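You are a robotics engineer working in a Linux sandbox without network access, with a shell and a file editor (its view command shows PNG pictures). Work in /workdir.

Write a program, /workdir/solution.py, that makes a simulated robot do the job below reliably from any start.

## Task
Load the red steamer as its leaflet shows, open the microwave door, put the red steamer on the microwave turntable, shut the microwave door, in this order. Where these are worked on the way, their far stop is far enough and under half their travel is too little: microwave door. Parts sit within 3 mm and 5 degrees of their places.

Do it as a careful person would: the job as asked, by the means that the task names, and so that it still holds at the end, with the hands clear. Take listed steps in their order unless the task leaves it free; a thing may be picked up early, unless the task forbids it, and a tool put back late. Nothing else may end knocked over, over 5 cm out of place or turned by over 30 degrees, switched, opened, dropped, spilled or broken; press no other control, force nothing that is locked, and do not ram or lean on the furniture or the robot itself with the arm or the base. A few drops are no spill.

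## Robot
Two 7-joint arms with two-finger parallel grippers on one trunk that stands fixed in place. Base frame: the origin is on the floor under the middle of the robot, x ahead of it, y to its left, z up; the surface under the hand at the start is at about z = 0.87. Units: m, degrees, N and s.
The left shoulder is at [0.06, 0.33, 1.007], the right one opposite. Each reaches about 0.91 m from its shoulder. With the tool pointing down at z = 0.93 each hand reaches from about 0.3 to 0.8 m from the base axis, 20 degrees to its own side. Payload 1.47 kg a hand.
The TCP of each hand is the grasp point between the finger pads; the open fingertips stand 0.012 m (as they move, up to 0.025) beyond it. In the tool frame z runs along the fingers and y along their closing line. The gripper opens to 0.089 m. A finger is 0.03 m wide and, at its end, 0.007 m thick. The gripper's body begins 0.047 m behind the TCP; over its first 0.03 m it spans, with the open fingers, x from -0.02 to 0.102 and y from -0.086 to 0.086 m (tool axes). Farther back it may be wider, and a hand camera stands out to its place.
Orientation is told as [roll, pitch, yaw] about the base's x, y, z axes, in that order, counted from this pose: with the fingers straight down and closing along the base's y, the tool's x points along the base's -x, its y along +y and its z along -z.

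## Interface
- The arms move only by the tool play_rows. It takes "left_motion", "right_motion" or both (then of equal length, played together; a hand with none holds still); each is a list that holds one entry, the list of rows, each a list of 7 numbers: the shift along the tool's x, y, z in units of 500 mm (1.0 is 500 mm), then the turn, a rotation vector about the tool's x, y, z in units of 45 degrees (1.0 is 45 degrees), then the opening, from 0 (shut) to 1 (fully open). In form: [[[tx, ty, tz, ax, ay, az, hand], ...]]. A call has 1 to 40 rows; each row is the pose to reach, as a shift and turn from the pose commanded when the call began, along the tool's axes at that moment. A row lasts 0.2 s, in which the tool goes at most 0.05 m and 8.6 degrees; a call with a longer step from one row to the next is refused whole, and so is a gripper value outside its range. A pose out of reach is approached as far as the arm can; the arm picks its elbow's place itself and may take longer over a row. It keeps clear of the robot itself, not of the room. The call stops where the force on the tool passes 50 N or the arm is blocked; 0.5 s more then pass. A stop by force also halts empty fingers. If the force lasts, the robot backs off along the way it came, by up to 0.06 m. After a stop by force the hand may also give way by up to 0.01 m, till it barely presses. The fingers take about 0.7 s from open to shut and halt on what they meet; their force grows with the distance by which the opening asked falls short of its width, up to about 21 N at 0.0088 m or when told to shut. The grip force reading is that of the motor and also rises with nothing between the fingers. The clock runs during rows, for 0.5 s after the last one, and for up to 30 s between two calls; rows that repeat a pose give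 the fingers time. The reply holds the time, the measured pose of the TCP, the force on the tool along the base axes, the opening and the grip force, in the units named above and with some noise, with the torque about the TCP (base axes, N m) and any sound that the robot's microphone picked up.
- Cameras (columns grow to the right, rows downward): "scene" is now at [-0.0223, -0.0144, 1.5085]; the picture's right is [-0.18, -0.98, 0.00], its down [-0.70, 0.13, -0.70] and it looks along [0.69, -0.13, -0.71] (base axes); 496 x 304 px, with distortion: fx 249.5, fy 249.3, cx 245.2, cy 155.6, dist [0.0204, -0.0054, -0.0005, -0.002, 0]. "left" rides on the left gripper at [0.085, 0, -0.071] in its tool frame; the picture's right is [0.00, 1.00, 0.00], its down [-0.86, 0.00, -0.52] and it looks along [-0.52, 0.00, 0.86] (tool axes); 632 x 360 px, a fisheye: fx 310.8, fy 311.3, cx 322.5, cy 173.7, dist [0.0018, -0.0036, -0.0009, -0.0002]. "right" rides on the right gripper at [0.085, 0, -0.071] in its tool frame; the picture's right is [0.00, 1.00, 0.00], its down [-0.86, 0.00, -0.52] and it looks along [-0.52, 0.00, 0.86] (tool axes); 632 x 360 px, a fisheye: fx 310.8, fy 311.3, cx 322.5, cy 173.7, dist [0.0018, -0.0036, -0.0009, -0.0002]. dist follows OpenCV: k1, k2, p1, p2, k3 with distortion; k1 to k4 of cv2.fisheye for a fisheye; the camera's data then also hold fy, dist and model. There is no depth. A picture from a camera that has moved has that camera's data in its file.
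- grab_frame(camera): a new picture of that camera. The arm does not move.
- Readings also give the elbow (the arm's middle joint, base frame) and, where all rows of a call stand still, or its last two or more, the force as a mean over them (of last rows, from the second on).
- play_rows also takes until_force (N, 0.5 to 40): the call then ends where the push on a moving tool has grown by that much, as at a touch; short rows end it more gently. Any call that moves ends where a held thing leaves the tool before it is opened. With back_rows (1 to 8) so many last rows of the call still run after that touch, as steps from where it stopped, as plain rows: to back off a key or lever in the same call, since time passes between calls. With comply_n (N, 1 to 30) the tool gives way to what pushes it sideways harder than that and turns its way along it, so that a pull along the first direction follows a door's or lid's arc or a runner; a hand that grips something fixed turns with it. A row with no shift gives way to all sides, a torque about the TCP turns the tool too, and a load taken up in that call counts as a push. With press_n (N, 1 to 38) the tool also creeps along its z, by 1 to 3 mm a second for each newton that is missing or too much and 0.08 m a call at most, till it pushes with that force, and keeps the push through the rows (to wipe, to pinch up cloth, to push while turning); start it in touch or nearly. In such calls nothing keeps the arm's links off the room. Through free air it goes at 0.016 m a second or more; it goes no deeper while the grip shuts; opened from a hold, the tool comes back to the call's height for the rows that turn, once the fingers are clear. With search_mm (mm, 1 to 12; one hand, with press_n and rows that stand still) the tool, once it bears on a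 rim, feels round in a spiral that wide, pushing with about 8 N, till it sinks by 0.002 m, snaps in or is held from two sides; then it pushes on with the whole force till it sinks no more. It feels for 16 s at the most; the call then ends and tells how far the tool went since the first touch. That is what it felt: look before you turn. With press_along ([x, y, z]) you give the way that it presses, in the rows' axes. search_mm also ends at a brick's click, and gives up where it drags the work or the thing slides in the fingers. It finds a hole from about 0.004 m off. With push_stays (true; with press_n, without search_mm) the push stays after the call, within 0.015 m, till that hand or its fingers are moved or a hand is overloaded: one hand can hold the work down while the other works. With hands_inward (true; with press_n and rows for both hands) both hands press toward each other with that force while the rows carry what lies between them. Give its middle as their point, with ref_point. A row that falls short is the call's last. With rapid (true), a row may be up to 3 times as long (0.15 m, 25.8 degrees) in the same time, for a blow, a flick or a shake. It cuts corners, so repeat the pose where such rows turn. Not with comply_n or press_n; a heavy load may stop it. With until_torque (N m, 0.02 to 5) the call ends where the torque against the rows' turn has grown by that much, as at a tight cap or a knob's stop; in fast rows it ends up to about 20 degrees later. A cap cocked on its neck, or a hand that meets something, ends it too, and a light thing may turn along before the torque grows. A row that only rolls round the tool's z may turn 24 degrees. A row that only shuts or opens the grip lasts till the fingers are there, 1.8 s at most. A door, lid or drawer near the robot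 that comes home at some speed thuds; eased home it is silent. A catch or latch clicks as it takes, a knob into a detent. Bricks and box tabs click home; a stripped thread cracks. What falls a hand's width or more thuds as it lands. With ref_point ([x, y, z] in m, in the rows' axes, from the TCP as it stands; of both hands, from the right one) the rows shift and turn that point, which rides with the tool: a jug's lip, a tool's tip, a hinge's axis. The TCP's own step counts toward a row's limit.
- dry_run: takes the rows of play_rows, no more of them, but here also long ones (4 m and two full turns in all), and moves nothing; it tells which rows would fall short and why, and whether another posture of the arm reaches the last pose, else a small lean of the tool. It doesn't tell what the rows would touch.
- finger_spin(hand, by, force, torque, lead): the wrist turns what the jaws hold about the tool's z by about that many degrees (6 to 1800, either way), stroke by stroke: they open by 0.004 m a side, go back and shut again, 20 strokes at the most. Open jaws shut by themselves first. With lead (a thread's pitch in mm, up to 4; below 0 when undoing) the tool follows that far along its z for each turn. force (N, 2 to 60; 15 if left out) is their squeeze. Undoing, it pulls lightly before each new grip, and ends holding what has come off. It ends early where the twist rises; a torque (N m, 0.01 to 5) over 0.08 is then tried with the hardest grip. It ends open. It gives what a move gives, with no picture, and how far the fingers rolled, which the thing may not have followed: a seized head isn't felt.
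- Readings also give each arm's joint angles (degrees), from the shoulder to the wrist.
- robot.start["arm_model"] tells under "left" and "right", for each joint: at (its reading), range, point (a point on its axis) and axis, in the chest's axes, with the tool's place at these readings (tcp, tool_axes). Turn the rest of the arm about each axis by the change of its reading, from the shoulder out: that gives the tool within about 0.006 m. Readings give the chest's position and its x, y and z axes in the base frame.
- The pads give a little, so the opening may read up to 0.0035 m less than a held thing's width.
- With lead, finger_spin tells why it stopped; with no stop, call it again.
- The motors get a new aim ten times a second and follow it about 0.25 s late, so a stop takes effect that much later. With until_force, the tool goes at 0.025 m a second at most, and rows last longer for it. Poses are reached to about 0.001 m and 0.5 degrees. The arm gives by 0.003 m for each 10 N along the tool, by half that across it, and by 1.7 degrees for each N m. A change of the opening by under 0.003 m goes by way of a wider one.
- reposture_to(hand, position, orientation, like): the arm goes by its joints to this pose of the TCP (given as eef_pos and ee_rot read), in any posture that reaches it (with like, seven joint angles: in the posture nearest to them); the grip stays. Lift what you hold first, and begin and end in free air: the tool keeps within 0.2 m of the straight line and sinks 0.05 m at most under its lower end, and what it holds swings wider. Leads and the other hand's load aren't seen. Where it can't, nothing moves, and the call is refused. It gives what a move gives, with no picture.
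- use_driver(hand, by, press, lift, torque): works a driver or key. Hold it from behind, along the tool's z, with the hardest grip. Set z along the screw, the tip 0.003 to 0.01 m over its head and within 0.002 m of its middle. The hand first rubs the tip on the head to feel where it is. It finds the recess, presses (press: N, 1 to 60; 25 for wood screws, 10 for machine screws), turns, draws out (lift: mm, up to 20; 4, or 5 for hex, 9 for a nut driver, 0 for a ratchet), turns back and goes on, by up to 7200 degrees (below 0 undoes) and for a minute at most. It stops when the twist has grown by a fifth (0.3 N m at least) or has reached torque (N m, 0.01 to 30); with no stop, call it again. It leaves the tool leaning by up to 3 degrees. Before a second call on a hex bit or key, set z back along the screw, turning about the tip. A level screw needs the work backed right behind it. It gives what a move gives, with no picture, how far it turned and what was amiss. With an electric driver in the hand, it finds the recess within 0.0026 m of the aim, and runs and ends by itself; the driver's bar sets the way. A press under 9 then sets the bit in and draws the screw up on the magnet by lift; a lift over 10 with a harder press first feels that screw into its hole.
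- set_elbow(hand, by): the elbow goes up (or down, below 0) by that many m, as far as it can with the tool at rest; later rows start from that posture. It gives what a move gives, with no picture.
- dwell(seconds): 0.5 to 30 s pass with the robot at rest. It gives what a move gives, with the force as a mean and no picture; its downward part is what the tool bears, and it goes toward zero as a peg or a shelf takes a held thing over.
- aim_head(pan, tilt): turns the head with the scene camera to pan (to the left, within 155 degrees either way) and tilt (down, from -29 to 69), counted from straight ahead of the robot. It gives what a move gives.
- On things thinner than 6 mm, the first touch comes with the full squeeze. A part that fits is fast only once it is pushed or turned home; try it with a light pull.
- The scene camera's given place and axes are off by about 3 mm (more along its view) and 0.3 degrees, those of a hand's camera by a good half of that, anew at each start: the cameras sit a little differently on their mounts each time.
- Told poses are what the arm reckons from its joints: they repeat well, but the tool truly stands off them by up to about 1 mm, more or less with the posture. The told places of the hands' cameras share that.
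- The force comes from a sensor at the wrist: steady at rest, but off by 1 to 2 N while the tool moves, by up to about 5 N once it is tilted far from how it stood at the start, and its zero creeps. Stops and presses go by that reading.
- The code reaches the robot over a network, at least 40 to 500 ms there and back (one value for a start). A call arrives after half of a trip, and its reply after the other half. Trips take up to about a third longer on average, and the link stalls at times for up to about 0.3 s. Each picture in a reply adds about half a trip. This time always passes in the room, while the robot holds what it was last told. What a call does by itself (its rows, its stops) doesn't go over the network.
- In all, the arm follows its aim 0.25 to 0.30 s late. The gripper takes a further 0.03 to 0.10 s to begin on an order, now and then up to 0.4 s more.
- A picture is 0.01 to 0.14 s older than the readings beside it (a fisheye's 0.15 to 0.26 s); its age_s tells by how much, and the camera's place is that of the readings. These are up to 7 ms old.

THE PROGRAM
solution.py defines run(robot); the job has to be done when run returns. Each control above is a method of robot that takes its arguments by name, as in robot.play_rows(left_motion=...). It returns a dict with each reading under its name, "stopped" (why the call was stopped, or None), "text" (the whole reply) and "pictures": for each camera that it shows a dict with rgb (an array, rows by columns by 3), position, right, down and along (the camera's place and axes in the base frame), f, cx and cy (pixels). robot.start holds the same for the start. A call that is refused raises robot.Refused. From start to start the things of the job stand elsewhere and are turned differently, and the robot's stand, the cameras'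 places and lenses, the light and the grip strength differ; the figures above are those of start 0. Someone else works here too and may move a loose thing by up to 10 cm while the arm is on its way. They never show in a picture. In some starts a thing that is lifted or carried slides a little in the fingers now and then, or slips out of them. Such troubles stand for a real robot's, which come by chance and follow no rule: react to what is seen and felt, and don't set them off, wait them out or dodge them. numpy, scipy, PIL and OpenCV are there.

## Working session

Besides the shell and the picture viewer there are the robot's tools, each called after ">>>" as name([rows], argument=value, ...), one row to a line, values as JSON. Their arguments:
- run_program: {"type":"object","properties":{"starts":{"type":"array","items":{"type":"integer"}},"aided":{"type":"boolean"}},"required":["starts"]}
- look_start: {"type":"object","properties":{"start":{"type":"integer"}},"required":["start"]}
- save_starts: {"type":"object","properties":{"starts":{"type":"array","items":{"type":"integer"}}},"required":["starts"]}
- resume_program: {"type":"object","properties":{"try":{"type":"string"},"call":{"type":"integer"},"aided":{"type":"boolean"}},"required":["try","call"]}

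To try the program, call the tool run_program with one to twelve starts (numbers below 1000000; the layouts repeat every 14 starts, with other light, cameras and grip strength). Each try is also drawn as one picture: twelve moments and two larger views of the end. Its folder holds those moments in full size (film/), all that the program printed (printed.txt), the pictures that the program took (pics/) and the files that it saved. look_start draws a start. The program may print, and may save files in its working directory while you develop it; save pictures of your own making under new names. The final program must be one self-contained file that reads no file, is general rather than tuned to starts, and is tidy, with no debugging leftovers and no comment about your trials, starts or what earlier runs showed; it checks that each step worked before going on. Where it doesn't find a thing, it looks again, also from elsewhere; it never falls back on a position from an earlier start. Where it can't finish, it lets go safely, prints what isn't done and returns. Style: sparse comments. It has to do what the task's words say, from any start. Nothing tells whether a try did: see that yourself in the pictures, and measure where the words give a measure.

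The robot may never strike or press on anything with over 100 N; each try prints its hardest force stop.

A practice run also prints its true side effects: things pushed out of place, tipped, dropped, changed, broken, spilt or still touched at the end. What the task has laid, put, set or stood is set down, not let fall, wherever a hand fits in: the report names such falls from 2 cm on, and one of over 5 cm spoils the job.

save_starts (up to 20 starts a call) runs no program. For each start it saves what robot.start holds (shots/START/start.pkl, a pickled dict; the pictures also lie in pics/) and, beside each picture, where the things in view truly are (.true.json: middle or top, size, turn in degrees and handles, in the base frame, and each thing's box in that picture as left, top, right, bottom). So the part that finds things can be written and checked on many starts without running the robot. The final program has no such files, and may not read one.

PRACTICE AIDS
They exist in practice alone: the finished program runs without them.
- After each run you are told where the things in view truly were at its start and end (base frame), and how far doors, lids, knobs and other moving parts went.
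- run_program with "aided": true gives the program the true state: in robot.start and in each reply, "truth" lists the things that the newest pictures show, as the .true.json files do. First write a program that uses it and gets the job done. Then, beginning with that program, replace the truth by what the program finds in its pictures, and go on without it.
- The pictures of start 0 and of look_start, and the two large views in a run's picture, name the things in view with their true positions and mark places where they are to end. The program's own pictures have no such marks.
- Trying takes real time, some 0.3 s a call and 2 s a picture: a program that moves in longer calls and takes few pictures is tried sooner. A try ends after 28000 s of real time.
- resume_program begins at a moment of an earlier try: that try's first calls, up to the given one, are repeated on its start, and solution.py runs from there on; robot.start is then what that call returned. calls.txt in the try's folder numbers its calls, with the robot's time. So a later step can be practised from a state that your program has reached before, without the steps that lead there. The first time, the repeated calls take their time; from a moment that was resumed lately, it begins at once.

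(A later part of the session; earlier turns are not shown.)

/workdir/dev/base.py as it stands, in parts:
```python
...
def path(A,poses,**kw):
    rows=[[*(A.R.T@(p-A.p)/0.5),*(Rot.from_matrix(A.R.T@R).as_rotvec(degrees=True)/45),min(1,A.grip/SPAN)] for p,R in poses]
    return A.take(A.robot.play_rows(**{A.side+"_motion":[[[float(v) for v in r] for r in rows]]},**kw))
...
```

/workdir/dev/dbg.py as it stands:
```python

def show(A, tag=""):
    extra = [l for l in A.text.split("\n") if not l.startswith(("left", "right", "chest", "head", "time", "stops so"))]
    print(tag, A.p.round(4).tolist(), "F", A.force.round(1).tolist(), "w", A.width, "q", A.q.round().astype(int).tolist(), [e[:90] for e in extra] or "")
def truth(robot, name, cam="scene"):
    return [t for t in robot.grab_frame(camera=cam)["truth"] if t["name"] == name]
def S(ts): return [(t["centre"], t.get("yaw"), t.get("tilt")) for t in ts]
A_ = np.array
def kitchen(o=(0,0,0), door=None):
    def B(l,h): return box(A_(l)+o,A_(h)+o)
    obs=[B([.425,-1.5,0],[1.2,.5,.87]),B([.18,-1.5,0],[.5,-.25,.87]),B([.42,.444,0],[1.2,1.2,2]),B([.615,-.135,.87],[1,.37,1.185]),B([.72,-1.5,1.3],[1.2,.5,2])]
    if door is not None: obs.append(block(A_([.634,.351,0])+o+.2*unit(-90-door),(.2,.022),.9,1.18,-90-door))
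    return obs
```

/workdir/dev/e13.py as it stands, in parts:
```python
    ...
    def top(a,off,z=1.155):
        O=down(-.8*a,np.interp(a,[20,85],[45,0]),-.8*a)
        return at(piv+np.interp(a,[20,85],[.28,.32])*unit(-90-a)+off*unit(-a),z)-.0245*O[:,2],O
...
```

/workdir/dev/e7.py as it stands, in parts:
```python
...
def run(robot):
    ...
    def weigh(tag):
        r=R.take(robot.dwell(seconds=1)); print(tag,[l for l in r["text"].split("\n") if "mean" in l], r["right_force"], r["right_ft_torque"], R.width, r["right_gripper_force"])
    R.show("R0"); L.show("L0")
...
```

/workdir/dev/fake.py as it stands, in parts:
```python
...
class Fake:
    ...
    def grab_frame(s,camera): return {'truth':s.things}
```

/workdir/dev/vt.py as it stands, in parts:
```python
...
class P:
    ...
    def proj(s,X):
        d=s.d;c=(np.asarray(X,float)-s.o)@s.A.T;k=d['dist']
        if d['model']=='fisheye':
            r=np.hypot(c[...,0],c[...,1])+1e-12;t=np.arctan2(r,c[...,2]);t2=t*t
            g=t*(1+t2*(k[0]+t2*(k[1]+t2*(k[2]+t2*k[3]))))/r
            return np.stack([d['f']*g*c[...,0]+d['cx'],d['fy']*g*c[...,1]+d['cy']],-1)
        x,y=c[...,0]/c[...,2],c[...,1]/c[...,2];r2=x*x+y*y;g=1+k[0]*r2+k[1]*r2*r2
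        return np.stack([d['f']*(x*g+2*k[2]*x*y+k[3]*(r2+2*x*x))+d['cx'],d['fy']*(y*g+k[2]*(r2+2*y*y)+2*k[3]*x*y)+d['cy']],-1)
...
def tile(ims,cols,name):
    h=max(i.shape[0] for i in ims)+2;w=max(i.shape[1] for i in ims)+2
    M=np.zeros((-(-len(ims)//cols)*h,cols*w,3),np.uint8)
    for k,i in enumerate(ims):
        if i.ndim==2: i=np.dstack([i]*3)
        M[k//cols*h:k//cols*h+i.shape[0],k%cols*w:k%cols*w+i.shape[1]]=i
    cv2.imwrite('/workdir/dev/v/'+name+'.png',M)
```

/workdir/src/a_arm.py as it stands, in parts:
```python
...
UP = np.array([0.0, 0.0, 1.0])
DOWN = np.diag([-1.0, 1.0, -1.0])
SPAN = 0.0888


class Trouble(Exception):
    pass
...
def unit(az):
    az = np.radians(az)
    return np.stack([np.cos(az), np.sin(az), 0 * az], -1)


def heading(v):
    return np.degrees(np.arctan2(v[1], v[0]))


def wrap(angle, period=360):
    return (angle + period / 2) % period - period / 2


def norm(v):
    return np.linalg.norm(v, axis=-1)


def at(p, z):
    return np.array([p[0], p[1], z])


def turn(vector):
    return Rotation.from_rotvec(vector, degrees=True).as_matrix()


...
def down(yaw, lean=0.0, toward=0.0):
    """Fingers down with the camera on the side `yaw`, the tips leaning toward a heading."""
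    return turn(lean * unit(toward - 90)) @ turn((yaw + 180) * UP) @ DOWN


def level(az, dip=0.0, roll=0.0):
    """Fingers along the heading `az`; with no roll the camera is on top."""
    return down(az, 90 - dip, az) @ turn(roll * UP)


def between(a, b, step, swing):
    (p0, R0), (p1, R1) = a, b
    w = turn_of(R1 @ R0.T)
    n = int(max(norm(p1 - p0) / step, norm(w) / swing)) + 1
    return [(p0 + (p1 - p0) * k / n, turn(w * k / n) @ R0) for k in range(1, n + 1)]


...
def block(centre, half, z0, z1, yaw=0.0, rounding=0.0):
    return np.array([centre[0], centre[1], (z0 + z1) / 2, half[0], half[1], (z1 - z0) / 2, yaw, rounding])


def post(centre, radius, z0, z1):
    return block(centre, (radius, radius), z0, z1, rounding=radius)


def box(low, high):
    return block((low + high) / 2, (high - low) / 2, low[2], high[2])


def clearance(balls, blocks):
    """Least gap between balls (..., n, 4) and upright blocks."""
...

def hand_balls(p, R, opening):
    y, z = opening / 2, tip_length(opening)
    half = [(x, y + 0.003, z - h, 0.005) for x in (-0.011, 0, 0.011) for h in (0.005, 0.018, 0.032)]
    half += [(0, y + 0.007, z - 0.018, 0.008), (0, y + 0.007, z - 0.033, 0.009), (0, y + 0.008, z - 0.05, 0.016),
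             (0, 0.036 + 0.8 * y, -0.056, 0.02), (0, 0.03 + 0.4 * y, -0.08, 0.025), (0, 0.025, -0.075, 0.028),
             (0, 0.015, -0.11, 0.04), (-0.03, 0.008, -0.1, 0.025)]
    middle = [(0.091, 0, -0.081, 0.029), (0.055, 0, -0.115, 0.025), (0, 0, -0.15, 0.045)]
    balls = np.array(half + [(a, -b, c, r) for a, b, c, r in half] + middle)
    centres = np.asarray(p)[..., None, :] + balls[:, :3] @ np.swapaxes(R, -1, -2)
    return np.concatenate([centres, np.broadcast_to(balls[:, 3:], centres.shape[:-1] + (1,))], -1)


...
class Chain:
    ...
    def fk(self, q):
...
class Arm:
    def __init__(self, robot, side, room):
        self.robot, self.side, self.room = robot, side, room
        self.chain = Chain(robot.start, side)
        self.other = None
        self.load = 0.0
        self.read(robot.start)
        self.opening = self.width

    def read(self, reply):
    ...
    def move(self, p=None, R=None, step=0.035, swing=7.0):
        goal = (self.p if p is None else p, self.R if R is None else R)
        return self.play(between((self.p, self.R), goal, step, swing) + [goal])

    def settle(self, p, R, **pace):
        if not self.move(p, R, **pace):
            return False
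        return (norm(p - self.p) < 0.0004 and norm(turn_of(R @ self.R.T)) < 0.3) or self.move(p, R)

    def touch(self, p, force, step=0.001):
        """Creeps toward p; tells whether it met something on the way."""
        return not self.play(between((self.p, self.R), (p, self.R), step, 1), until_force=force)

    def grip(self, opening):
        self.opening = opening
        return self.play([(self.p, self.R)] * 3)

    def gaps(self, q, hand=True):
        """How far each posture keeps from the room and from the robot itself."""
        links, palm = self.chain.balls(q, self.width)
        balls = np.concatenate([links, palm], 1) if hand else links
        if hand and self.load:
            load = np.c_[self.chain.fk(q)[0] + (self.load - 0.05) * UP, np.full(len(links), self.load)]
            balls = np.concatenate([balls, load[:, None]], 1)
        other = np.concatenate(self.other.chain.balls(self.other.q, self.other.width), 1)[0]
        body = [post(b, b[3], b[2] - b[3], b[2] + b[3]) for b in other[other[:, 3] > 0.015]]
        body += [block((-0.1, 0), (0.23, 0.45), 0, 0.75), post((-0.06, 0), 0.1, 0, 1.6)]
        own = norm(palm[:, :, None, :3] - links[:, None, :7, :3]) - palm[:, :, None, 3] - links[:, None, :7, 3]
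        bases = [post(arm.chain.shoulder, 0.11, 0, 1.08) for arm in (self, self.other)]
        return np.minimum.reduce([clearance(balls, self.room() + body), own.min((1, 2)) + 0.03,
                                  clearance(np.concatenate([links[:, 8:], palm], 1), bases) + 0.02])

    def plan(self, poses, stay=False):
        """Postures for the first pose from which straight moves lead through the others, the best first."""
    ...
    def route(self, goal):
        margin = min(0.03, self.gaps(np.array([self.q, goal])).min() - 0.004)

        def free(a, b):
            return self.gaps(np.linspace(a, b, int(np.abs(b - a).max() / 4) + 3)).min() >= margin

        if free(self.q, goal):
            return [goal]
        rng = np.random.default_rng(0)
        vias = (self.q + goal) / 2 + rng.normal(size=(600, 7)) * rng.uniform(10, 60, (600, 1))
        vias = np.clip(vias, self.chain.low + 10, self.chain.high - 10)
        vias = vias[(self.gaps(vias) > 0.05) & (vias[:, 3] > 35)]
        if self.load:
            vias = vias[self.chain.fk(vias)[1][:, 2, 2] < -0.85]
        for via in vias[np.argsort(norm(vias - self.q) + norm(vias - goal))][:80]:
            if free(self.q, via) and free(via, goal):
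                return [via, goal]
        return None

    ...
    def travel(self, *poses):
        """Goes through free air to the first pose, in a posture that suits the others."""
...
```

```bash
cd /workdir
python3 - <<'E'
s=open('/workdir/src/a_arm.py').read()
s=s.replace('''    balls = np.array(half + [(a, -b, c, r) for a, b, c, r in half] + middle)
    centres = np.asarray(p)[..., None, :] + balls[:, :3] @ np.swapaxes(R, -1, -2)
    return np.concatenate([centres, np.broadcast_to(balls[:, 3:], centres.shape[:-1] + (1,))], -1)
''','''    return moved(np.array(half + [(a, -b, c, r) for a, b, c, r in half] + middle), p, R)
''')
s=s.replace('''def hand_balls(''','''def moved(balls, p, R):
    centres = np.asarray(p)[..., None, :] + balls[:, :3] @ np.swapaxes(R, -1, -2)
    return np.concatenate([centres, np.broadcast_to(balls[:, 3:], centres.shape[:-1] + (1,))], -1)


def hand_balls(''')
s=s.replace('''def between(''','''def compose(a, b):
    return a[0] + a[1] @ b[0], a[1] @ b[1]


def inverse(a):
    return -a[0] @ a[1], a[1].T


def raised(pose, by):
    return pose[0] + by * UP, pose[1]


def backed(pose, by):
    return pose[0] - by * pose[1][:, 2], pose[1]


def between(''')
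s=s.replace("self.load = 0.0","self.load = EMPTY").replace("SPAN = 0.0888\n","SPAN = 0.0888\nEYE = np.array([0.085, 0.0, -0.071])\nEMPTY = np.zeros((0, 4))\n")
s=s.replace('''        balls = np.concatenate([links, palm], 1) if hand else links
        if hand and self.load:
            load = np.c_[self.chain.fk(q)[0] + (self.load - 0.05) * UP, np.full(len(links), self.load)]
            balls = np.concatenate([balls, load[:, None]], 1)
''','''        balls = np.concatenate([links, palm, moved(self.load, *self.chain.fk(q)[:2])], 1) if hand else links
''').replace("        if self.load:\n","        if len(self.load):\n")
open('/workdir/src/a_arm.py','w').write(s)
E
python3 - <<'E'
import json
for n in (12,7):
  for t in json.load(open(f'/workdir/shots/{n}/pics/000_right.true.json'))['things']:
    if 'key' not in t['name'] and (n==12 and t['name'] not in('dumpling','corn piece') or 'plug' in t['name']): print({k:v for k,v in t.items() if k not in ('box',)})
E
```

```text
{'name': 'red steamer', 'centre': [0.314, -0.352, 0.885], 'size': [0.14, 0.184, 0.03], 'yaw': -99.0, 'tilt': 0, 'foot_top_z': [0.87, 0.9], 'handles': [[0.243, -0.341, 0.887]]}
{'name': 'green steamer basket', 'centre': [0.302, -0.559, 0.899], 'size': [0.14, 0.14, 0.05], 'yaw': -88.0, 'tilt': 0, 'foot_top_z': [0.874, 0.924]}
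{'name': 'white steamer basket', 'centre': [0.308, -0.729, 0.899], 'size': [0.14, 0.14, 0.05], 'yaw': -88.0, 'tilt': 0, 'foot_top_z': [0.874, 0.924]}
{'name': 'red steamer lid', 'centre': [0.315, -0.899, 0.888], 'size': [0.14, 0.14, 0.028], 'yaw': -88.0, 'tilt': 0, 'foot_top_z': [0.874, 0.902]}
{'name': 'white vent plug', 'centre': [0.43, -0.336, 0.883], 'size': [0.026, 0.026, 0.026], 'yaw': 72.0, 'tilt': 90, 'foot_top_z': [0.867, 0.898]}
{'name': 'microwave door', 'centre': [0.638, 0.154, 1.039], 'handles': [[0.619, -0.021, 1.034]], 'moves': 'turns', 'axis': [0.0, 0.0, -1.0], 'pivot': [0.634, 0.351, 1.04], 'now': 0.0, 'shut_open': [0.0, 100.0]}
{'name': 'white vent plug', 'centre': [0.5, -0.266, 0.883], 'size': [0.026, 0.026, 0.026], 'yaw': 63.0, 'tilt': 0, 'foot_top_z': [0.87, 0.896]}
```

>>> save_starts(starts=[26,40,54,14,23,21])

```text
shots/26: start.pkl, pics/000_scene.true.json, pics/000_right.true.json, pics/000_left.true.json
shots/40: start.pkl, pics/000_scene.true.json, pics/000_right.true.json, pics/000_left.true.json
shots/54: start.pkl, pics/000_scene.true.json, pics/000_right.true.json, pics/000_left.true.json
shots/14: start.pkl, pics/000_scene.true.json, pics/000_right.true.json, pics/000_left.true.json
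shots/23: start.pkl, pics/000_scene.true.json, pics/000_right.true.json, pics/000_left.true.json
shots/21: start.pkl, pics/000_scene.true.json, pics/000_right.true.json, pics/000_left.true.json
```

```bash
cd /workdir && python3 - <<'E'
import json,sys
sys.path.insert(0,'dev')
from vt import *
ims=[]
for n in (12,26,40,54,0,14,9,23,7,21):
  print(n,[(t['name'][-7:],t['centre'],t['yaw'],t['tilt']) for t in json.load(open(f'/workdir/shots/{n}/pics/000_right.true.json'))['things'] if 'plug' in t['name'] or t['name']=='red steamer'])
  if n%14==12:
    for c in ('right','left'):
      p=P(f'shots/{n}/pics/000_{c}'); u,v=p.proj([.43,-.336,.883]).astype(int)
      ims.append(cv2.resize(p.bgr[v-25:v+25,u-25:u+25][::-1,::-1],None,fx=4,fy=4,interpolation=cv2.INTER_CUBIC))
tile(ims,8,'a')
E
```

```text
12 [('steamer', [0.314, -0.352, 0.885], -99.0, 0), ('nt plug', [0.43, -0.336, 0.883], 72.0, 90)]
26 [('steamer', [0.314, -0.352, 0.885], -99.0, 0), ('nt plug', [0.43, -0.336, 0.883], 72.0, 90)]
40 [('steamer', [0.314, -0.352, 0.885], -99.0, 0), ('nt plug', [0.43, -0.336, 0.883], 72.0, 90)]
54 [('steamer', [0.314, -0.352, 0.885], -99.0, 0), ('nt plug', [0.43, -0.336, 0.883], 72.0, 90)]
0 [('steamer', [0.321, -0.358, 0.885], 101.0, 0), ('nt plug', [0.501, -0.311, 0.887], 140.0, 0)]
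14 [('steamer', [0.321, -0.358, 0.885], 101.0, 0), ('nt plug', [0.501, -0.311, 0.887], 140.0, 0)]
9 [('steamer', [0.343, -0.473, 0.885], -93.0, 0), ('nt plug', [0.546, -0.332, 0.887], -169.0, 0)]
23 [('steamer', [0.343, -0.473, 0.885], -93.0, 0), ('nt plug', [0.546, -0.332, 0.887], -169.0, 0)]
7 [('steamer', [0.355, -0.241, 0.885], -91.0, 0), ('nt plug', [0.5, -0.266, 0.883], 63.0, 0)]
21 [('steamer', [0.355, -0.241, 0.885], -91.0, 0), ('nt plug', [0.5, -0.266, 0.883], 63.0, 0)]
```

View /workdir/dev/v/a.png

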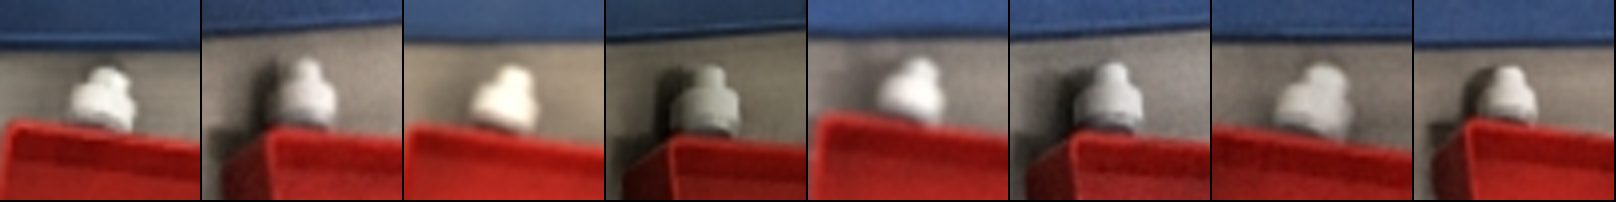

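```bash
cd /workdir && cat > dev/e14.py <<'E'

import pickle, time
from collections import namedtuple
COUNTER=0.87; HALF=0.07
Kind = namedtuple("Kind", "name height sink width squeeze tips")
BASE = Kind("red steamer", 0.03, 0, 0.003, 0, 0.008)
GREEN = Kind("green steamer basket", 0.05, 0.006, 0.003, 0, 0.022)
WHITE = Kind("white steamer basket", 0.05, 0.006, 0.003, 0, 0.022)
LID = Kind("red steamer lid", 0.01, 0.006, 0.038, 0, 0.013)
CORN = Kind("corn piece", 0.032, 0.04, 0.0405, 0.035, 0.009)
DUMPLING = Kind("dumpling", 0.03, 0.04, 0.035, 0.0305, 0.005)
PLUG = Kind("white vent plug", 0.026, 0.012, 0.0255, 0, 0.014)

class Job:
    def __init__(s, robot):
        s.robot=robot; s.log=[]; s.known={}; s.door=None; s.stack=None; s.skip=None
        s.R=Arm(robot,"right",s.room); s.L=Arm(robot,"left",s.room); s.R.other,s.L.other=s.L,s.R
        d=[t for t in robot.start["truth"] if t["name"]=="microwave door"][0]
        s.o=at(A_(d["pivot"])-[.634,.351,0],0); s.all={}; s.rng=np.random.default_rng(int(abs(s.R.q.sum())*100))
    def room(s):
        o=s.o
        obs=kitchen(o,s.door)+[post(A_([.53,-.54,0])+o,.042,.87,.967),post(A_([.545,-.68,0])+o,.042,.87,.967),box(A_([.84,-.5,.87])+o,A_([1,-.13,.93])+o),box(A_([.87,-.5,.87])+o,A_([1,-.13,1.15])+o)]
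        return obs
    def snap(s,arm,tag):
        cam=arm if isinstance(arm,str) else arm.side
        r=s.robot.grab_frame(camera=cam); s.T=r["truth"]
        a=s.R if cam!="left" else s.L
        s.log.append(dict(tag=tag,cam=cam,truth=s.T,p=a.p,R=a.R,width=a.width,q=(s.L.q,s.R.q),o=s.o))
        for t in s.T:
            if "foot_top_z" in t and "key" not in t["name"] and t["name"] not in ("corn piece","dumpling"):
                if t["name"] in s.all and norm(A_(t["centre"])-s.all[t["name"]])>.004 and t["name"]!=s.skip: print("MOVED",tag,t["name"],s.all[t["name"]],t["centre"])
                s.all[t["name"]]=A_(t["centre"])
    def poses(s,kind):
        out=[]
        for t in s.T:
            if t["name"]==kind.name:
                ya=t["yaw"]+90; c=A_(t["centre"])+(0.022*unit(ya) if kind is BASE else 0)
                out.append((at(c,t["foot_top_z"][0]),ya,t["tilt"]))
        return out
    def look(s,point,tag,height=.19,yaws=None,lean=28):
        A=s.R; b=heading(point-A.chain.shoulder); opts=[]
        for yaw in (b+A_([0,-45,45,-90,90]) if yaws is None else yaws):
            for ln in (lean,lean+17):
                R=down(yaw,ln,yaw); p=point+height*UP-R@EYE-height*np.tan(np.radians(max(0,ln-31)))*unit(yaw)
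                if clearance(hand_balls(p,R,SPAN),s.room())<.015: continue
                r=A.plan([(p,R)])
                if r: opts.append((r[0][0]-1e-4*norm(r[0][1]-A.q)-1e-3*ln,p,R)); break
        if not opts: print("no look",tag,point); return
        A.travel(max(opts,key=lambda o:o[0])[1:]); A.grip(SPAN if not len(A.load) else A.opening); s.snap(A,tag)
    def find(s,kind,near,tag,**kw):
        s.look(near+kind.height*UP,tag,**kw)
        return min(s.poses(kind),key=lambda t:norm(t[0]-near))
    def pick(s,kind,pose,grasps,others=()):
        A=s.R; op=kind.width+.02; opts=[]
        for g,cost in grasps:
            gap=min(clearance(hand_balls(*x,op),s.room()[2:]+list(others)) for x in (g,backed(g,.05)))
            opts.append((min(gap,.015)-cost,g))
        best=[]
        for m,g in sorted(opts,key=lambda o:-o[0]):
            r=A.plan([backed(g,.06),g,raised(g,.07)])
            if r: best.append((m+.3*r[0][0],g,m))
            if len(best)>=6: break
        if not best: raise Trouble("no grasp")
        _,g,m=max(best,key=lambda o:o[0])
        if m<.01: print("tight",kind.name,round(m,3),g[1][:,2].round(2))
        A.travel(backed(g,.06),g,raised(g,.07)); A.opening=op; A.settle(*backed(g,.06)); s.snap(A,"hover "+kind.name)
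        now=s.poses(kind)
        if now and min(norm(t[0]-pose[0]) for t in now)>.003: print("MOVED at hover",kind.name,pose[0]); return None
        s.skip=kind.name
        if A.touch(g[0],4,.004): show(A,"hit going down "+kind.name); A.move(*backed(g,.06)); return None
        A.settle(*g); A.grip(kind.squeeze)
        if abs(A.width-kind.width)>.005: show(A,"bad width "+kind.name); A.grip(op); A.move(*backed(g,.06)); return None
        hold=compose(inverse((A.p,A.R)),pose); w0=A.width
        if kind is BASE: print("grip",[l for l in A.text.split("\n") if "right_gripper" in l])
        A.load=moved(A_([(x,y,.025,.025) for x in (-.05,0,.05) for y in (-.05,0,.05)] if kind.sink<.01 else [(0,0,.02,.02)]),*hold)
        if not A.move(*raised(g,.07),step=.015): show(A,"LIFT "+kind.name); print(A.stopped)
        s.snap(A,"lifted "+kind.name); s.check(kind,hold,"lifted")
        return hold
    def check(s,kind,hold,tag):
        A=s.R; e=compose((A.p,A.R),hold); now=s.poses(kind)
        if not now: print("UNSEEN",tag,kind.name); return
        t=min(now,key=lambda t:norm(t[0]-e[0]))
        if norm(t[0]-e[0])>.0022 or t[2]>1: print("SLID",tag,kind.name,((t[0]-e[0])@A.R*1000).round(1),t[2],A.width,round(A.p[2],3))
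    def put(s,kind,hold,targets,others=(),force=3,err=0):
        A=s.R; opts=[]
        for t in targets:
            g=compose(t,inverse(hold)); up=.035+kind.sink
            r=A.plan([raised(g,up),g,raised(g,.07)])
            if r: opts.append((r[0][0]-1e-4*norm(r[0][1]-A.q),g))
        g=max(opts,key=lambda o:o[0])[1]
        g=g[0]+err,g[1]
        if not A.travel(raised(g,up),g,raised(g,.07)): show(A,"TRAVEL "+kind.name); print(A.stopped); s.snap(A,"lost"); A.load=EMPTY; return
        if not A.settle(*raised(g,up-.015)): show(A,"OVER "+kind.name); print(A.stopped)
        s.snap(A,"over "+kind.name); s.check(kind,hold,"over")
        hit=A.touch(g[0]+.01*UP,force,.004) or A.touch(g[0]-.006*UP,force)
        dz=A.p[2]-g[0][2]
        if abs(dz)>.002 or np.any(err): print("put",kind.name,hit,round(dz*1000,1),(err*1000*np.ones(3)@A.R).round(1),str(A.stopped)[30:90] if "changed" not in str(A.stopped) else "")
        if kind is PLUG:
            A.touch(g[0]-.006*UP,14); print("plug",round((A.p[2]-g[0][2])*1000,1),"snap" in A.text)
        if A.p[2]-g[0][2]>.003 and np.any(err):
            A.move(A.p+.004*UP); A.settle(at(g[0]-err,A.p[2]),g[1]); A.touch(g[0]-err-.006*UP,14 if kind is PLUG else force); print(" again",round((A.p[2]-g[0][2])*1000,1))
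        A.grip(kind.width+(.006 if kind.sink>.02 else .016)); A.load=EMPTY; A.move(*backed((A.p,A.R),.06),step=.012)
    def fetch_square(s,kind,near):
        for k in range(4):
            c,ya,tilt=s.find(kind,near,"find "+kind.name); near=c
            b=heading(c-s.R.chain.shoulder); G=[]
            for w in range(4):
                if kind is BASE and w==2: continue
                for yaw in (ya+90*w+90,ya+90*w-90):
                    for lean in (0,12,24) if abs(wrap(yaw-b))<60 else (0,):
                        R=down(yaw,lean,yaw); tip=c+(0 if kind is LID else .0683)*unit(ya+90*w)+(kind.tips+.013*np.sin(np.radians(lean)))*UP
                        G.append(((tip-.0248*R[:,2],R),lean*5e-4))
            others=[block(p,(.07,.07),.87,p[2]+k.height,y) for k,(p,y) in s.known.items() if k is not kind]
            hold=s.pick(kind,(c,turn(ya*UP)),G,others)
            if hold: return hold
        raise Trouble("fetch")
    def fetch_round(s,kind,near,offset=0):
        for k in range(4):
            c,ya,tilt=s.find(kind,near,"find "+kind.name,height=.17); near=c
            if tilt>20: print("TILTED",kind.name,c); s.look(c+[.05,0,.02],"tilted"); return None
            b=heading(c-s.R.chain.shoulder); G=[]
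            for yaw in range(0,360,15):
                for lean in (0,10,20):
                    R=down(yaw,lean,b); tip=c+(kind.tips+.015*np.sin(np.radians(lean)))*UP-offset*R[:,0]
                    G.append(((tip-.0245*R[:,2],R),lean*1e-3+3e-5*abs(wrap(yaw-b))))
            others=[post(t[0],.02,.87,t[0][2]+.032) for k in (CORN,DUMPLING,PLUG) for t in s.poses(k) if norm(t[0]-c)>.005]+[block(s.stack[0],(.07,.07),.87,s.stack[0][2],s.stack[1])]
            hold=s.pick(kind,(c,np.eye(3)),G,others)
            if hold: return hold
        raise Trouble("fetch")
    def err(s,lo,hi): return s.rng.uniform(lo,hi)*.001*unit(s.rng.uniform(0,360))
    def run(s):
        R,L,o=s.R,s.L,s.o
        L.travel((A_([.33,.17,1.12])+o,down(0,60,0))); L.grip(SPAN); s.snap(L,"oven far")
        found={}
        for x,y in ((.66,-.27),(.66,-.47),(.5,-.47),(.5,-.27),(.34,-.36),(.34,-.72)):
            s.look(A_([x,y,.87])+o,"survey",height=.31,yaws=None if x<.4 else (0,-30))
            for k in (BASE,GREEN,WHITE,LID,CORN,DUMPLING,PLUG):
                for t in s.poses(k):
                    if all(norm(t[0]-x)>.01 for x in found.setdefault(k,[])): found[k].append(t[0])
                    if k.sink<.01: s.known[k]=t[:2]
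        c=s.known[BASE][0]
        for yaw,h,lean in ((-90,.19,28),(-60,.25,15),(0,.19,10),(90,.19,28),(125,.16,35)): s.look(c+.03*UP,"calib",h,[yaw],lean)
        hold=s.fetch_square(BASE,c); ya=-75.; c=A_([.32,-.311,.87])+o
        s.put(BASE,hold,[(c,turn(ya*UP))]); last=BASE
        for kind,food in ((GREEN,CORN),(WHITE,DUMPLING),(LID,PLUG)):
            c,y,_=s.find(last,c,"stack "+last.name); s.known[last]=c,y; ya+=wrap(y-ya,90)
            c=c+(last.height-.006)*UP
            hold=s.fetch_square(kind,s.known[kind][0])
            s.put(kind,hold,[(c,turn((ya+90*k)*UP)) for k in range(4)],force=4,err=s.err(1,3.5))
            c2,y,tilt=s.find(kind,c,"stack "+kind.name); print(" ->",((c2-c)*1000).round(1),round(wrap(y-ya,90)),tilt); last=kind
            s.stack=(c+kind.height*UP,ya)
            for k,near in enumerate(sorted(found[food],key=lambda p:norm(p-c))[:4]):
                a=ya+45+90*k; out=abs(wrap(a-15))<90
                hold=s.fetch_round(food,near,0 if food is PLUG else .004 if out else -.004)
                if not hold: continue
                x=heading(inverse(hold)[1][:,0])
                if food is PLUG: s.put(food,hold,[(c2+.016*UP,turn(y*UP)) for y in range(0,360,45)],err=s.err(1,3))
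                else:
                    seat=c+.0467*unit(a)+.01*UP
                    s.put(food,hold,[(seat,turn((a+(0 if out else 180)-x)*UP))],force=2)
                s.look(s.stack[0],"filled "+kind.name)
                if food is not PLUG:
                    t=min(s.poses(food),key=lambda t:norm(t[0]-seat))
                    if norm(t[0]-seat)>.002 or t[2]>1: print(" food off",((t[0]-seat)*1000).round(1),t[2])
        R.travel((A_([.35,-.6,1.15]),down(-30)))
        tip=A_([0,-.048,.0125]); t=A_([.6227,-.0125,1.03])+o
        for az,dip,roll,d in ((-36,0,0,.1),(-36,0,0,.04),(-10,10,0,.14),(-30,10,-80,.12),(-45,15,80,.12)):
            O=level(az,dip,roll)
            try: L.travel((t-d*O[:,2]-O@tip*(roll==0),O)); L.grip(SPAN); s.snap(L,"oven")
            except Trouble as e: print(e)

def run(robot):
    j=Job(robot); t=time.process_time()
    try: j.run()
    except Trouble as e: print("TROUBLE",e)
    finally:
        pickle.dump(j.log,open("log.pkl","wb")); print("cpu",round(time.process_time()-t))
E
cat src/a_arm.py dev/dbg.py dev/e14.py > solution.py
```

```text
(no output)
```

>>> run_program(starts=[2,7], aided=true)

```text
start 2: the program ran to its end; ended at 260 s after 170 calls; force stops 0; side effects: steamer corn0 is still touched; picture: runs/019_start2/film.png
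truly, at the start (base frame, m): red steamer middle [0.347, -0.366, 0.885], turned -93.0 degrees; green steamer basket middle [0.368, -0.577, 0.899], turned 89.0 degrees; corn piece middle [0.737, -0.47, 0.886], turned -96.0 degrees; corn piece middle [0.748, -0.238, 0.886], turned -134.0 degrees; corn piece middle [0.615, -0.356, 0.89], turned -90.0 degrees; corn piece middle [0.615, -0.417, 0.89], turned -90.0 degrees; white steamer basket middle [0.347, -0.731, 0.899], turned -91.0 degrees; dumpling middle [0.527, -0.239, 0.889], turned 55.0 degrees; dumpling middle [0.739, -0.321, 0.885], turned -131.0 degrees; dumpling middle [0.555, -0.356, 0.889], turned -90.0 degrees; dumpling middle [0.555, -0.417, 0.889], turned -90.0 degrees; red steamer lid middle [0.345, -0.901, 0.888], turned -91.0 degrees; white vent plug middle [0.489, -0.177, 0.883], turned 132.0 degrees; microwave door middle [0.638, 0.154, 1.039], turned to 0.0 degrees (shut 0.0, open 100.0); microwave turntable top [0.792, 0.157, 0.948], turned -90.0 degrees; one key middle [0.615, -0.066, 1.076], slid to -0.0 (shut 0.0, open 0.001)
truly, at the end (base frame, m): red steamer middle [0.313, -0.291, 0.885], turned -165.0 degrees; green steamer basket middle [0.319, -0.312, 0.919], turned 105.0 degrees; corn piece middle [0.738, -0.471, 0.956], turned -96.0 degrees; corn piece middle [0.279, -0.288, 0.92], turned -179.0 degrees; corn piece middle [0.359, -0.334, 0.92], turned 15.0 degrees; corn piece middle [0.344, -0.272, 0.92], turned -15.0 degrees; white steamer basket middle [0.347, -0.731, 0.899], turned -91.0 degrees; dumpling middle [0.527, -0.239, 0.889], turned 55.0 degrees; dumpling middle [0.739, -0.321, 0.885], turned -131.0 degrees; dumpling middle [0.555, -0.356, 0.889], turned -90.0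 degrees; dumpling middle [0.555, -0.417, 0.889], turned -90.0 degrees; red steamer lid middle [0.345, -0.901, 0.888], turned -91.0 degrees; white vent plug middle [0.489, -0.177, 0.883], turned 132.0 degrees; microwave door middle [0.638, 0.154, 1.039], turned to 0.0 degrees (shut 0.0, open 100.0); side plate middle [0.705, -0.62, 0.88], turned -90.0 degrees; steamer leaflet middle [0.926, -0.383, 1.003], turned -88.0 degrees
truly, parts that move: microwave door turns from 0 (shut) to 100 (open) degrees: 0 at the start, 0 to 0 on the way, 0 at the end; one key slides from 0 (shut) to 1 (open) mm: -0 at the start, -0 to -0 on the way, -0 at the end; reheat key slides from 0 (shut) to 1 (open) mm: -0 at the start, -0 to -0 on the way, -0 at the end; hot drink key slides from 0 (shut) to 1 (open) mm: -0 at the start, -0 to -0 on the way, -0 at the end; baked potato key slides from 0 (shut) to 1 (open) mm: -0 at the start, -0 to -0 on the way, -0 at the end; ready meal key slides from 0 (shut) to 1 (open) mm: -0 at the start, -0 to -0 on the way, -0 at the end; steam veg key slides from 0 (shut) to 1 (open) mm: -0 at the start, -0 to -0 on the way, -0 at the end; melt key slides from 0 (shut) to 1 (open) mm: -0 at the start, -0 to -0 on the way, -0 at the end
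MOVED survey mug [ 0.53  -0.54   0.917] [0.545, -0.68, 0.917]
MOVED calib mug [ 0.545 -0.68   0.917] [0.53, -0.54, 0.917]
grip ['right_gripper_force: 24.8']
SLID lifted red steamer [-1.3  0.2  1.9] 1 0.0028 0.973
put green steamer basket True -0.1 [ 1.  -1.6 -0. ] 
 -> [-1.7 -0.7  0. ] 0 0
tight corn piece 0.008 [ 0.  0. -1.]
tight corn piece 0.005 [ 0.17  0.02 -0.98]
TROUBLE the right arm finds no way to [ 0.3  -0.35  1.01]
cpu 6

start 7: the program ran to its end; ended at 539 s after 383 calls; force stops 0; side effects: none; picture: runs/019_start7/film.png
truly, at the start (base frame, m): red steamer middle [0.355, -0.241, 0.885], turned -91.0 degrees; green steamer basket middle [0.363, -0.424, 0.899], turned -89.0 degrees; corn piece middle [0.732, -0.201, 0.886], turned 77.0 degrees; corn piece middle [0.681, -0.125, 0.89], turned -165.0 degrees; corn piece middle [0.792, -0.087, 0.886], turned -46.0 degrees; corn piece middle [0.742, -0.329, 0.886], turned -175.0 degrees; white steamer basket middle [0.367, -0.594, 0.899], turned -89.0 degrees; dumpling middle [0.56, -0.103, 0.889], turned 66.0 degrees; dumpling middle [0.751, -0.269, 0.885], turned 106.0 degrees; dumpling middle [0.571, -0.192, 0.889], turned 50.0 degrees; dumpling middle [0.605, -0.266, 0.889], turned -90.0 degrees; red steamer lid middle [0.371, -0.764, 0.888], turned -89.0 degrees; white vent plug middle [0.5, -0.266, 0.883], turned 63.0 degrees; microwave door middle [0.688, 0.304, 1.039], turned to 0.0 degrees (shut 0.0, open 100.0); microwave turntable top [0.842, 0.307, 0.948], turned -90.0 degrees; reheat key middle [0.664, 0.033, 1.094], slid to -0.0 (shut 0.0, open 0.001)
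truly, at the end (base frame, m): red steamer middle [0.357, -0.142, 0.885], turned -166.0 degrees; green steamer basket middle [0.362, -0.163, 0.919], turned -76.0 degrees; white steamer basket middle [0.361, -0.163, 0.963], turned 14.0 degrees; red steamer lid middle [0.36, -0.163, 0.996], turned 14.0 degrees; white vent plug middle [0.359, -0.163, 1.019], turned 76.0 degrees; microwave door middle [0.688, 0.304, 1.039], turned to 0.0 degrees (shut 0.0, open 100.0); four key middle [0.665, 0.084, 1.056], slid to -0.0 (shut 0.0, open 0.001); one key middle [0.665, 0.084, 1.076], slid to -0.0 (shut 0.0, open 0.001); seven key middle [0.665, 0.084, 1.035], slid to -0.0 (shut 0.0, open 0.001); timer key middle [0.665, 0.084, 1.014], slid to -0.0 (shut 0.0, open 0.001); five key middle [0.665, 0.07, 1.056], slid to -0.0 (shut 0.0, open 0.001); two key middle [0.665, 0.07, 1.076], slid to -0.0 (shut 0.0, open 0.001); eight key middle [0.665, 0.07, 1.035], slid to -0.0 (shut 0.0, open 0.001); power level key middle [0.665, 0.07, 1.096], slid to -0.0 (shut 0.0, open 0.001); zero key middle [0.665, 0.07, 1.014], slid to -0.0 (shut 0.0, open 0.001); six key middle [0.664, 0.056, 1.056], slid to -0.0 (shut 0.0, open 0.001)
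truly, parts that move: microwave door turns from 0 (shut) to 100 (open) degrees: 0 at the start, 0 to 0 on the way, 0 at the end; reheat key slides from 0 (shut) to 1 (open) mm: -0 at the start, -0 to -0 on the way, -0 at the end; one key slides from 0 (shut) to 1 (open) mm: -0 at the start, -0 to -0 on the way, -0 at the end; four key slides from 0 (shut) to 1 (open) mm: -0 at the start, -0 to -0 on the way, -0 at the end; hot drink key slides from 0 (shut) to 1 (open) mm: -0 at the start, -0 to -0 on the way, -0 at the end; oats key slides from 0 (shut) to 1 (open) mm: -0 at the start, -0 to -0 on the way, -0 at the end; melt key slides from 0 (shut) to 1 (open) mm: -0 at the start, -0 to -0 on the way, -0 at the end; baked potato key slides from 0 (shut) to 1 (open) mm: -0 at the start, -0 to -0 on the way, -0 at the end
MOVED survey mug [ 0.58  -0.39   0.917] [0.595, -0.53, 0.917]
MOVED calib mug [ 0.595 -0.53   0.917] [0.58, -0.39, 0.917]
grip ['right_gripper_force: 25.3']
put green steamer basket True 0.0 [-1. -1. -0.] 
 -> [ 0.3 -0.7  0. ] 0 0
tight corn piece -0.005 [ 0.32  0.11 -0.94]
MOVED filled green steamer basket green steamer basket [ 0.37  -0.162  0.919] [0.367, -0.166, 0.919]
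 food off [-2.3 -3.3  0. ] 0
MOVED find white steamer basket mug [ 0.58  -0.39   0.917] [0.595, -0.53, 0.917]
MOVED over white steamer basket mug [ 0.595 -0.53   0.917] [0.58, -0.39, 0.917]
put white steamer basket True 4.4 [ 2.9 -0.7 -0. ] 
 again -0.2
 -> [ 1.  0. -0.] 0 0
tight dumpling 0.005 [ 0.17  0.02 -0.98]
put red steamer lid True -0.1 [-0.6 -1.2  0. ] 
 -> [-1.  0.  0.] 0 0
MOVED over white vent plug red steamer [ 0.362 -0.144  0.885] [0.357, -0.142, 0.885]
MOVED over white vent plug green steamer basket [ 0.367 -0.165  0.919] [0.362, -0.164, 0.919]
MOVED over white vent plug white steamer basket [ 0.368 -0.166  0.963] [0.361, -0.163, 0.963]
MOVED over white vent plug red steamer lid [ 0.367 -0.166  0.996] [0.36, -0.163, 0.996]
SLID over white vent plug [ 0.4 -0.1  1.2] 5 0.0257 1.068
put white vent plug True 11.9 [-0.8 -1.1  0. ] 
plug 12.0 False
 again 11.9
cpu 10
```

```bash
cd /workdir && ls runs/019_start7 && cat > dev/ld.py <<'E'
import pickle,glob,json,cv2,numpy as np
def load(run):
    log=pickle.load(open(f'/workdir/runs/{run}/log.pkl','rb'))
    fs=sorted((f for f in glob.glob(f'/workdir/runs/{run}/pics/*.png') if '/000_' not in f),key=lambda f:int(f.split('/')[-1].split('_')[0]))
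    assert len(fs)==len(log),(len(fs),len(log))
    for l,f in zip(log,fs): l['file']=f
    return log
def picture(f):
    d=json.load(open(f[:-4]+'.json')); d['rgb']=cv2.imread(f)[...,::-1].copy(); return d
def tile(ims,cols,name='a'):
    h=max(i.shape[0] for i in ims)+2;w=max(i.shape[1] for i in ims)+2
    M=np.zeros((-(-len(ims)//cols)*h,cols*w,3),np.uint8)
    for k,i in enumerate(ims):
        if i.ndim==2: i=np.dstack([i]*3)
        M[k//cols*h:k//cols*h+i.shape[0],k%cols*w:k%cols*w+i.shape[1]]=np.clip(i,0,255)
    cv2.imwrite('/workdir/dev/v/'+name+'.png',M[...,::-1])
def label(im,t):
    im=np.ascontiguousarray(np.clip(im,0,255).astype(np.uint8)); cv2.putText(im,str(t),(3,12),0,0.42,(0,255,0),1); return im
E
python3 - <<'E'
import sys; sys.path.insert(0,'/workdir/dev')
from ld import *
log=load('019_start7')
print([(i,l['tag'][:14]) for i,l in enumerate(log)])
tile([label(picture(log[i]['file'])['rgb'],(i,log[i]['tag'])) for i in range(12)],3)
E
```

```text
calls.txt
film
film.png
log.pkl
pics
printed.txt
solution.py
[(0, 'oven far'), (1, 'survey'), (2, 'survey'), (3, 'survey'), (4, 'survey'), (5, 'survey'), (6, 'survey'), (7, 'calib'), (8, 'calib'), (9, 'calib'), (10, 'calib'), (11, 'calib'), (12, 'find red steam'), (13, 'hover red stea'), (14, 'lifted red ste'), (15, 'over red steam'), (16, 'stack red stea'), (17, 'find green ste'), (18, 'hover green st'), (19, 'lifted green s'), (20, 'over green ste'), (21, 'stack green st'), (22, 'find corn piec'), (23, 'hover corn pie'), (24, 'lifted corn pi'), (25, 'over corn piec'), (26, 'filled green s'), (27, 'find corn piec'), (28, 'hover corn pie'), (29, 'lifted corn pi'), (30, 'over corn piec'), (31, 'filled green s'), (32, 'find corn piec'), (33, 'hover corn pie'), (34, 'lifted corn pi'), (35, 'over corn piec'), (36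, 'filled green s'), (37, 'find corn piec'), (38, 'hover corn pie'), (39, 'lifted corn pi'), (40, 'over corn piec'), (41, 'filled green s'), (42, 'stack green st'), (43, 'find white ste'), (44, 'hover white st'), (45, 'lifted white s'), (46, 'over white ste'), (47, 'stack white st'), (48, 'find dumpling'), (49, 'hover dumpling'), (50, 'lifted dumplin'), (51, 'over dumpling'), (52, 'filled white s'), (53, 'find dumpling'), (54, 'hover dumpling'), (55, 'lifted dumplin'), (56, 'over dumpling'), (57, 'filled white s'), (58, 'find dumpling'), (59, 'hover dumpling'), (60, 'lifted dumplin'), (61, 'over dumpling'), (62, 'filled white s'), (63, 'find dumpling'), (64, 'hover dumpling'), (65, 'lifted dumplin'), (66, 'over dumpling'), (67, 'filled white s'), (68, 'stack white st'), (69, 'find red steam'), (70, 'hover red stea'), (71, 'lifted red ste'), (72, 'over red steam'), (73, 'stack red stea'), (74, 'find white ven'), (75, 'hover white ve'), (76, 'lifted white v'), (77, 'over white ven'), (78, 'filled red ste'), (79, 'oven'), (80, 'oven'), (81, 'oven'), (82, 'oven'), (83, 'oven')]
```

View /workdir/dev/v/a.png

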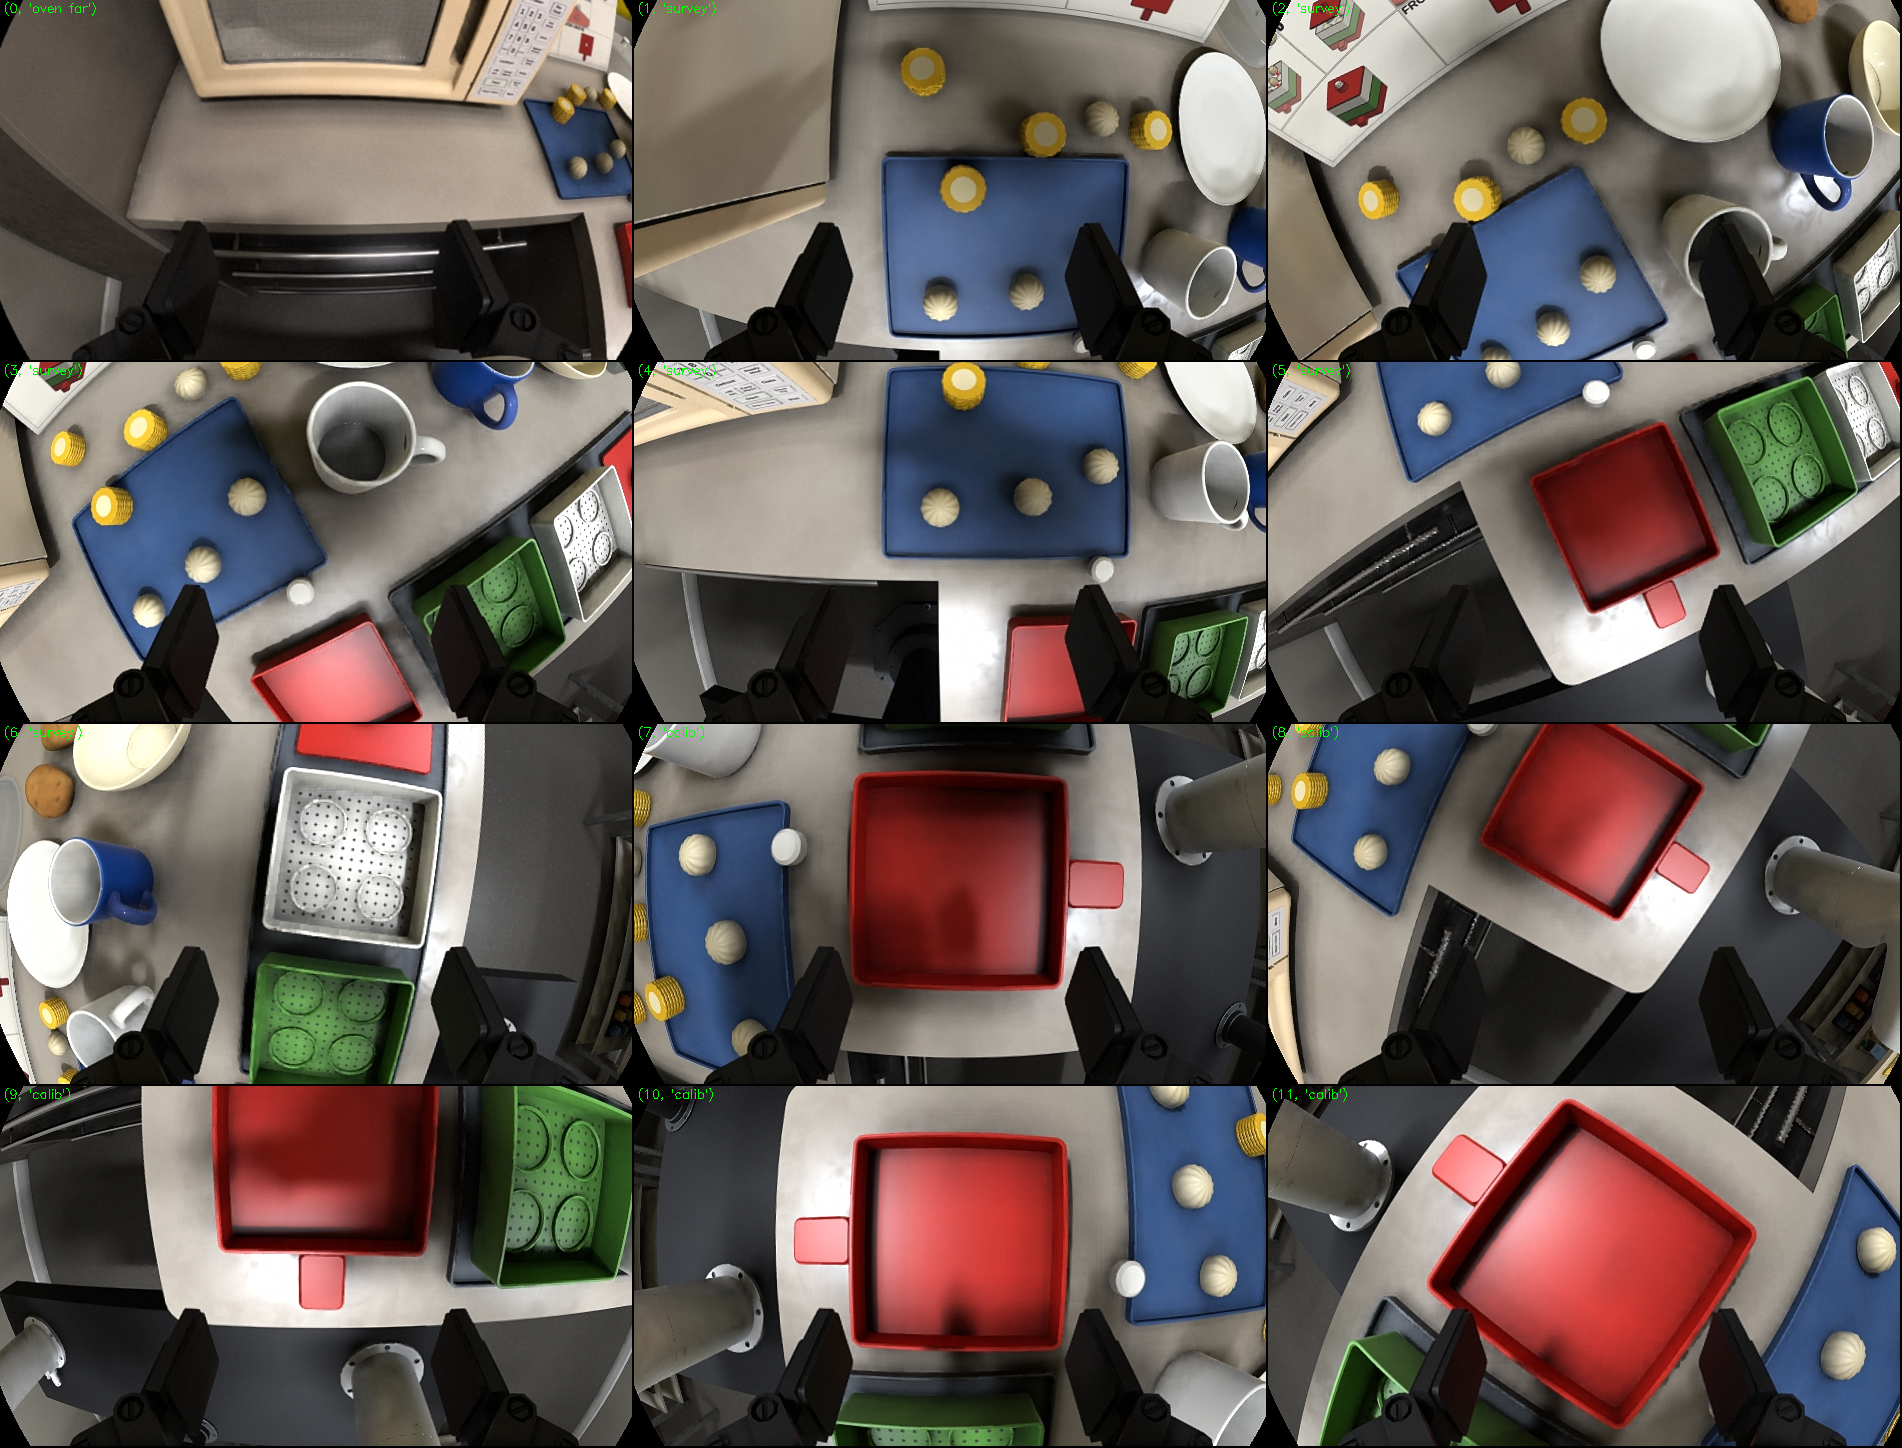

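```bash
cd /workdir && python3 - <<'E'
import sys; sys.path.insert(0,'/workdir/dev')
from ld import *
log=load('019_start7')
tile([label(picture(log[i]['file'])['rgb'],(i,log[i]['tag'])) for i in (20,40,41,46,63,64,65,66,67,69,72,73,74,77,79)],3)
E
```

```text
(no output)
```

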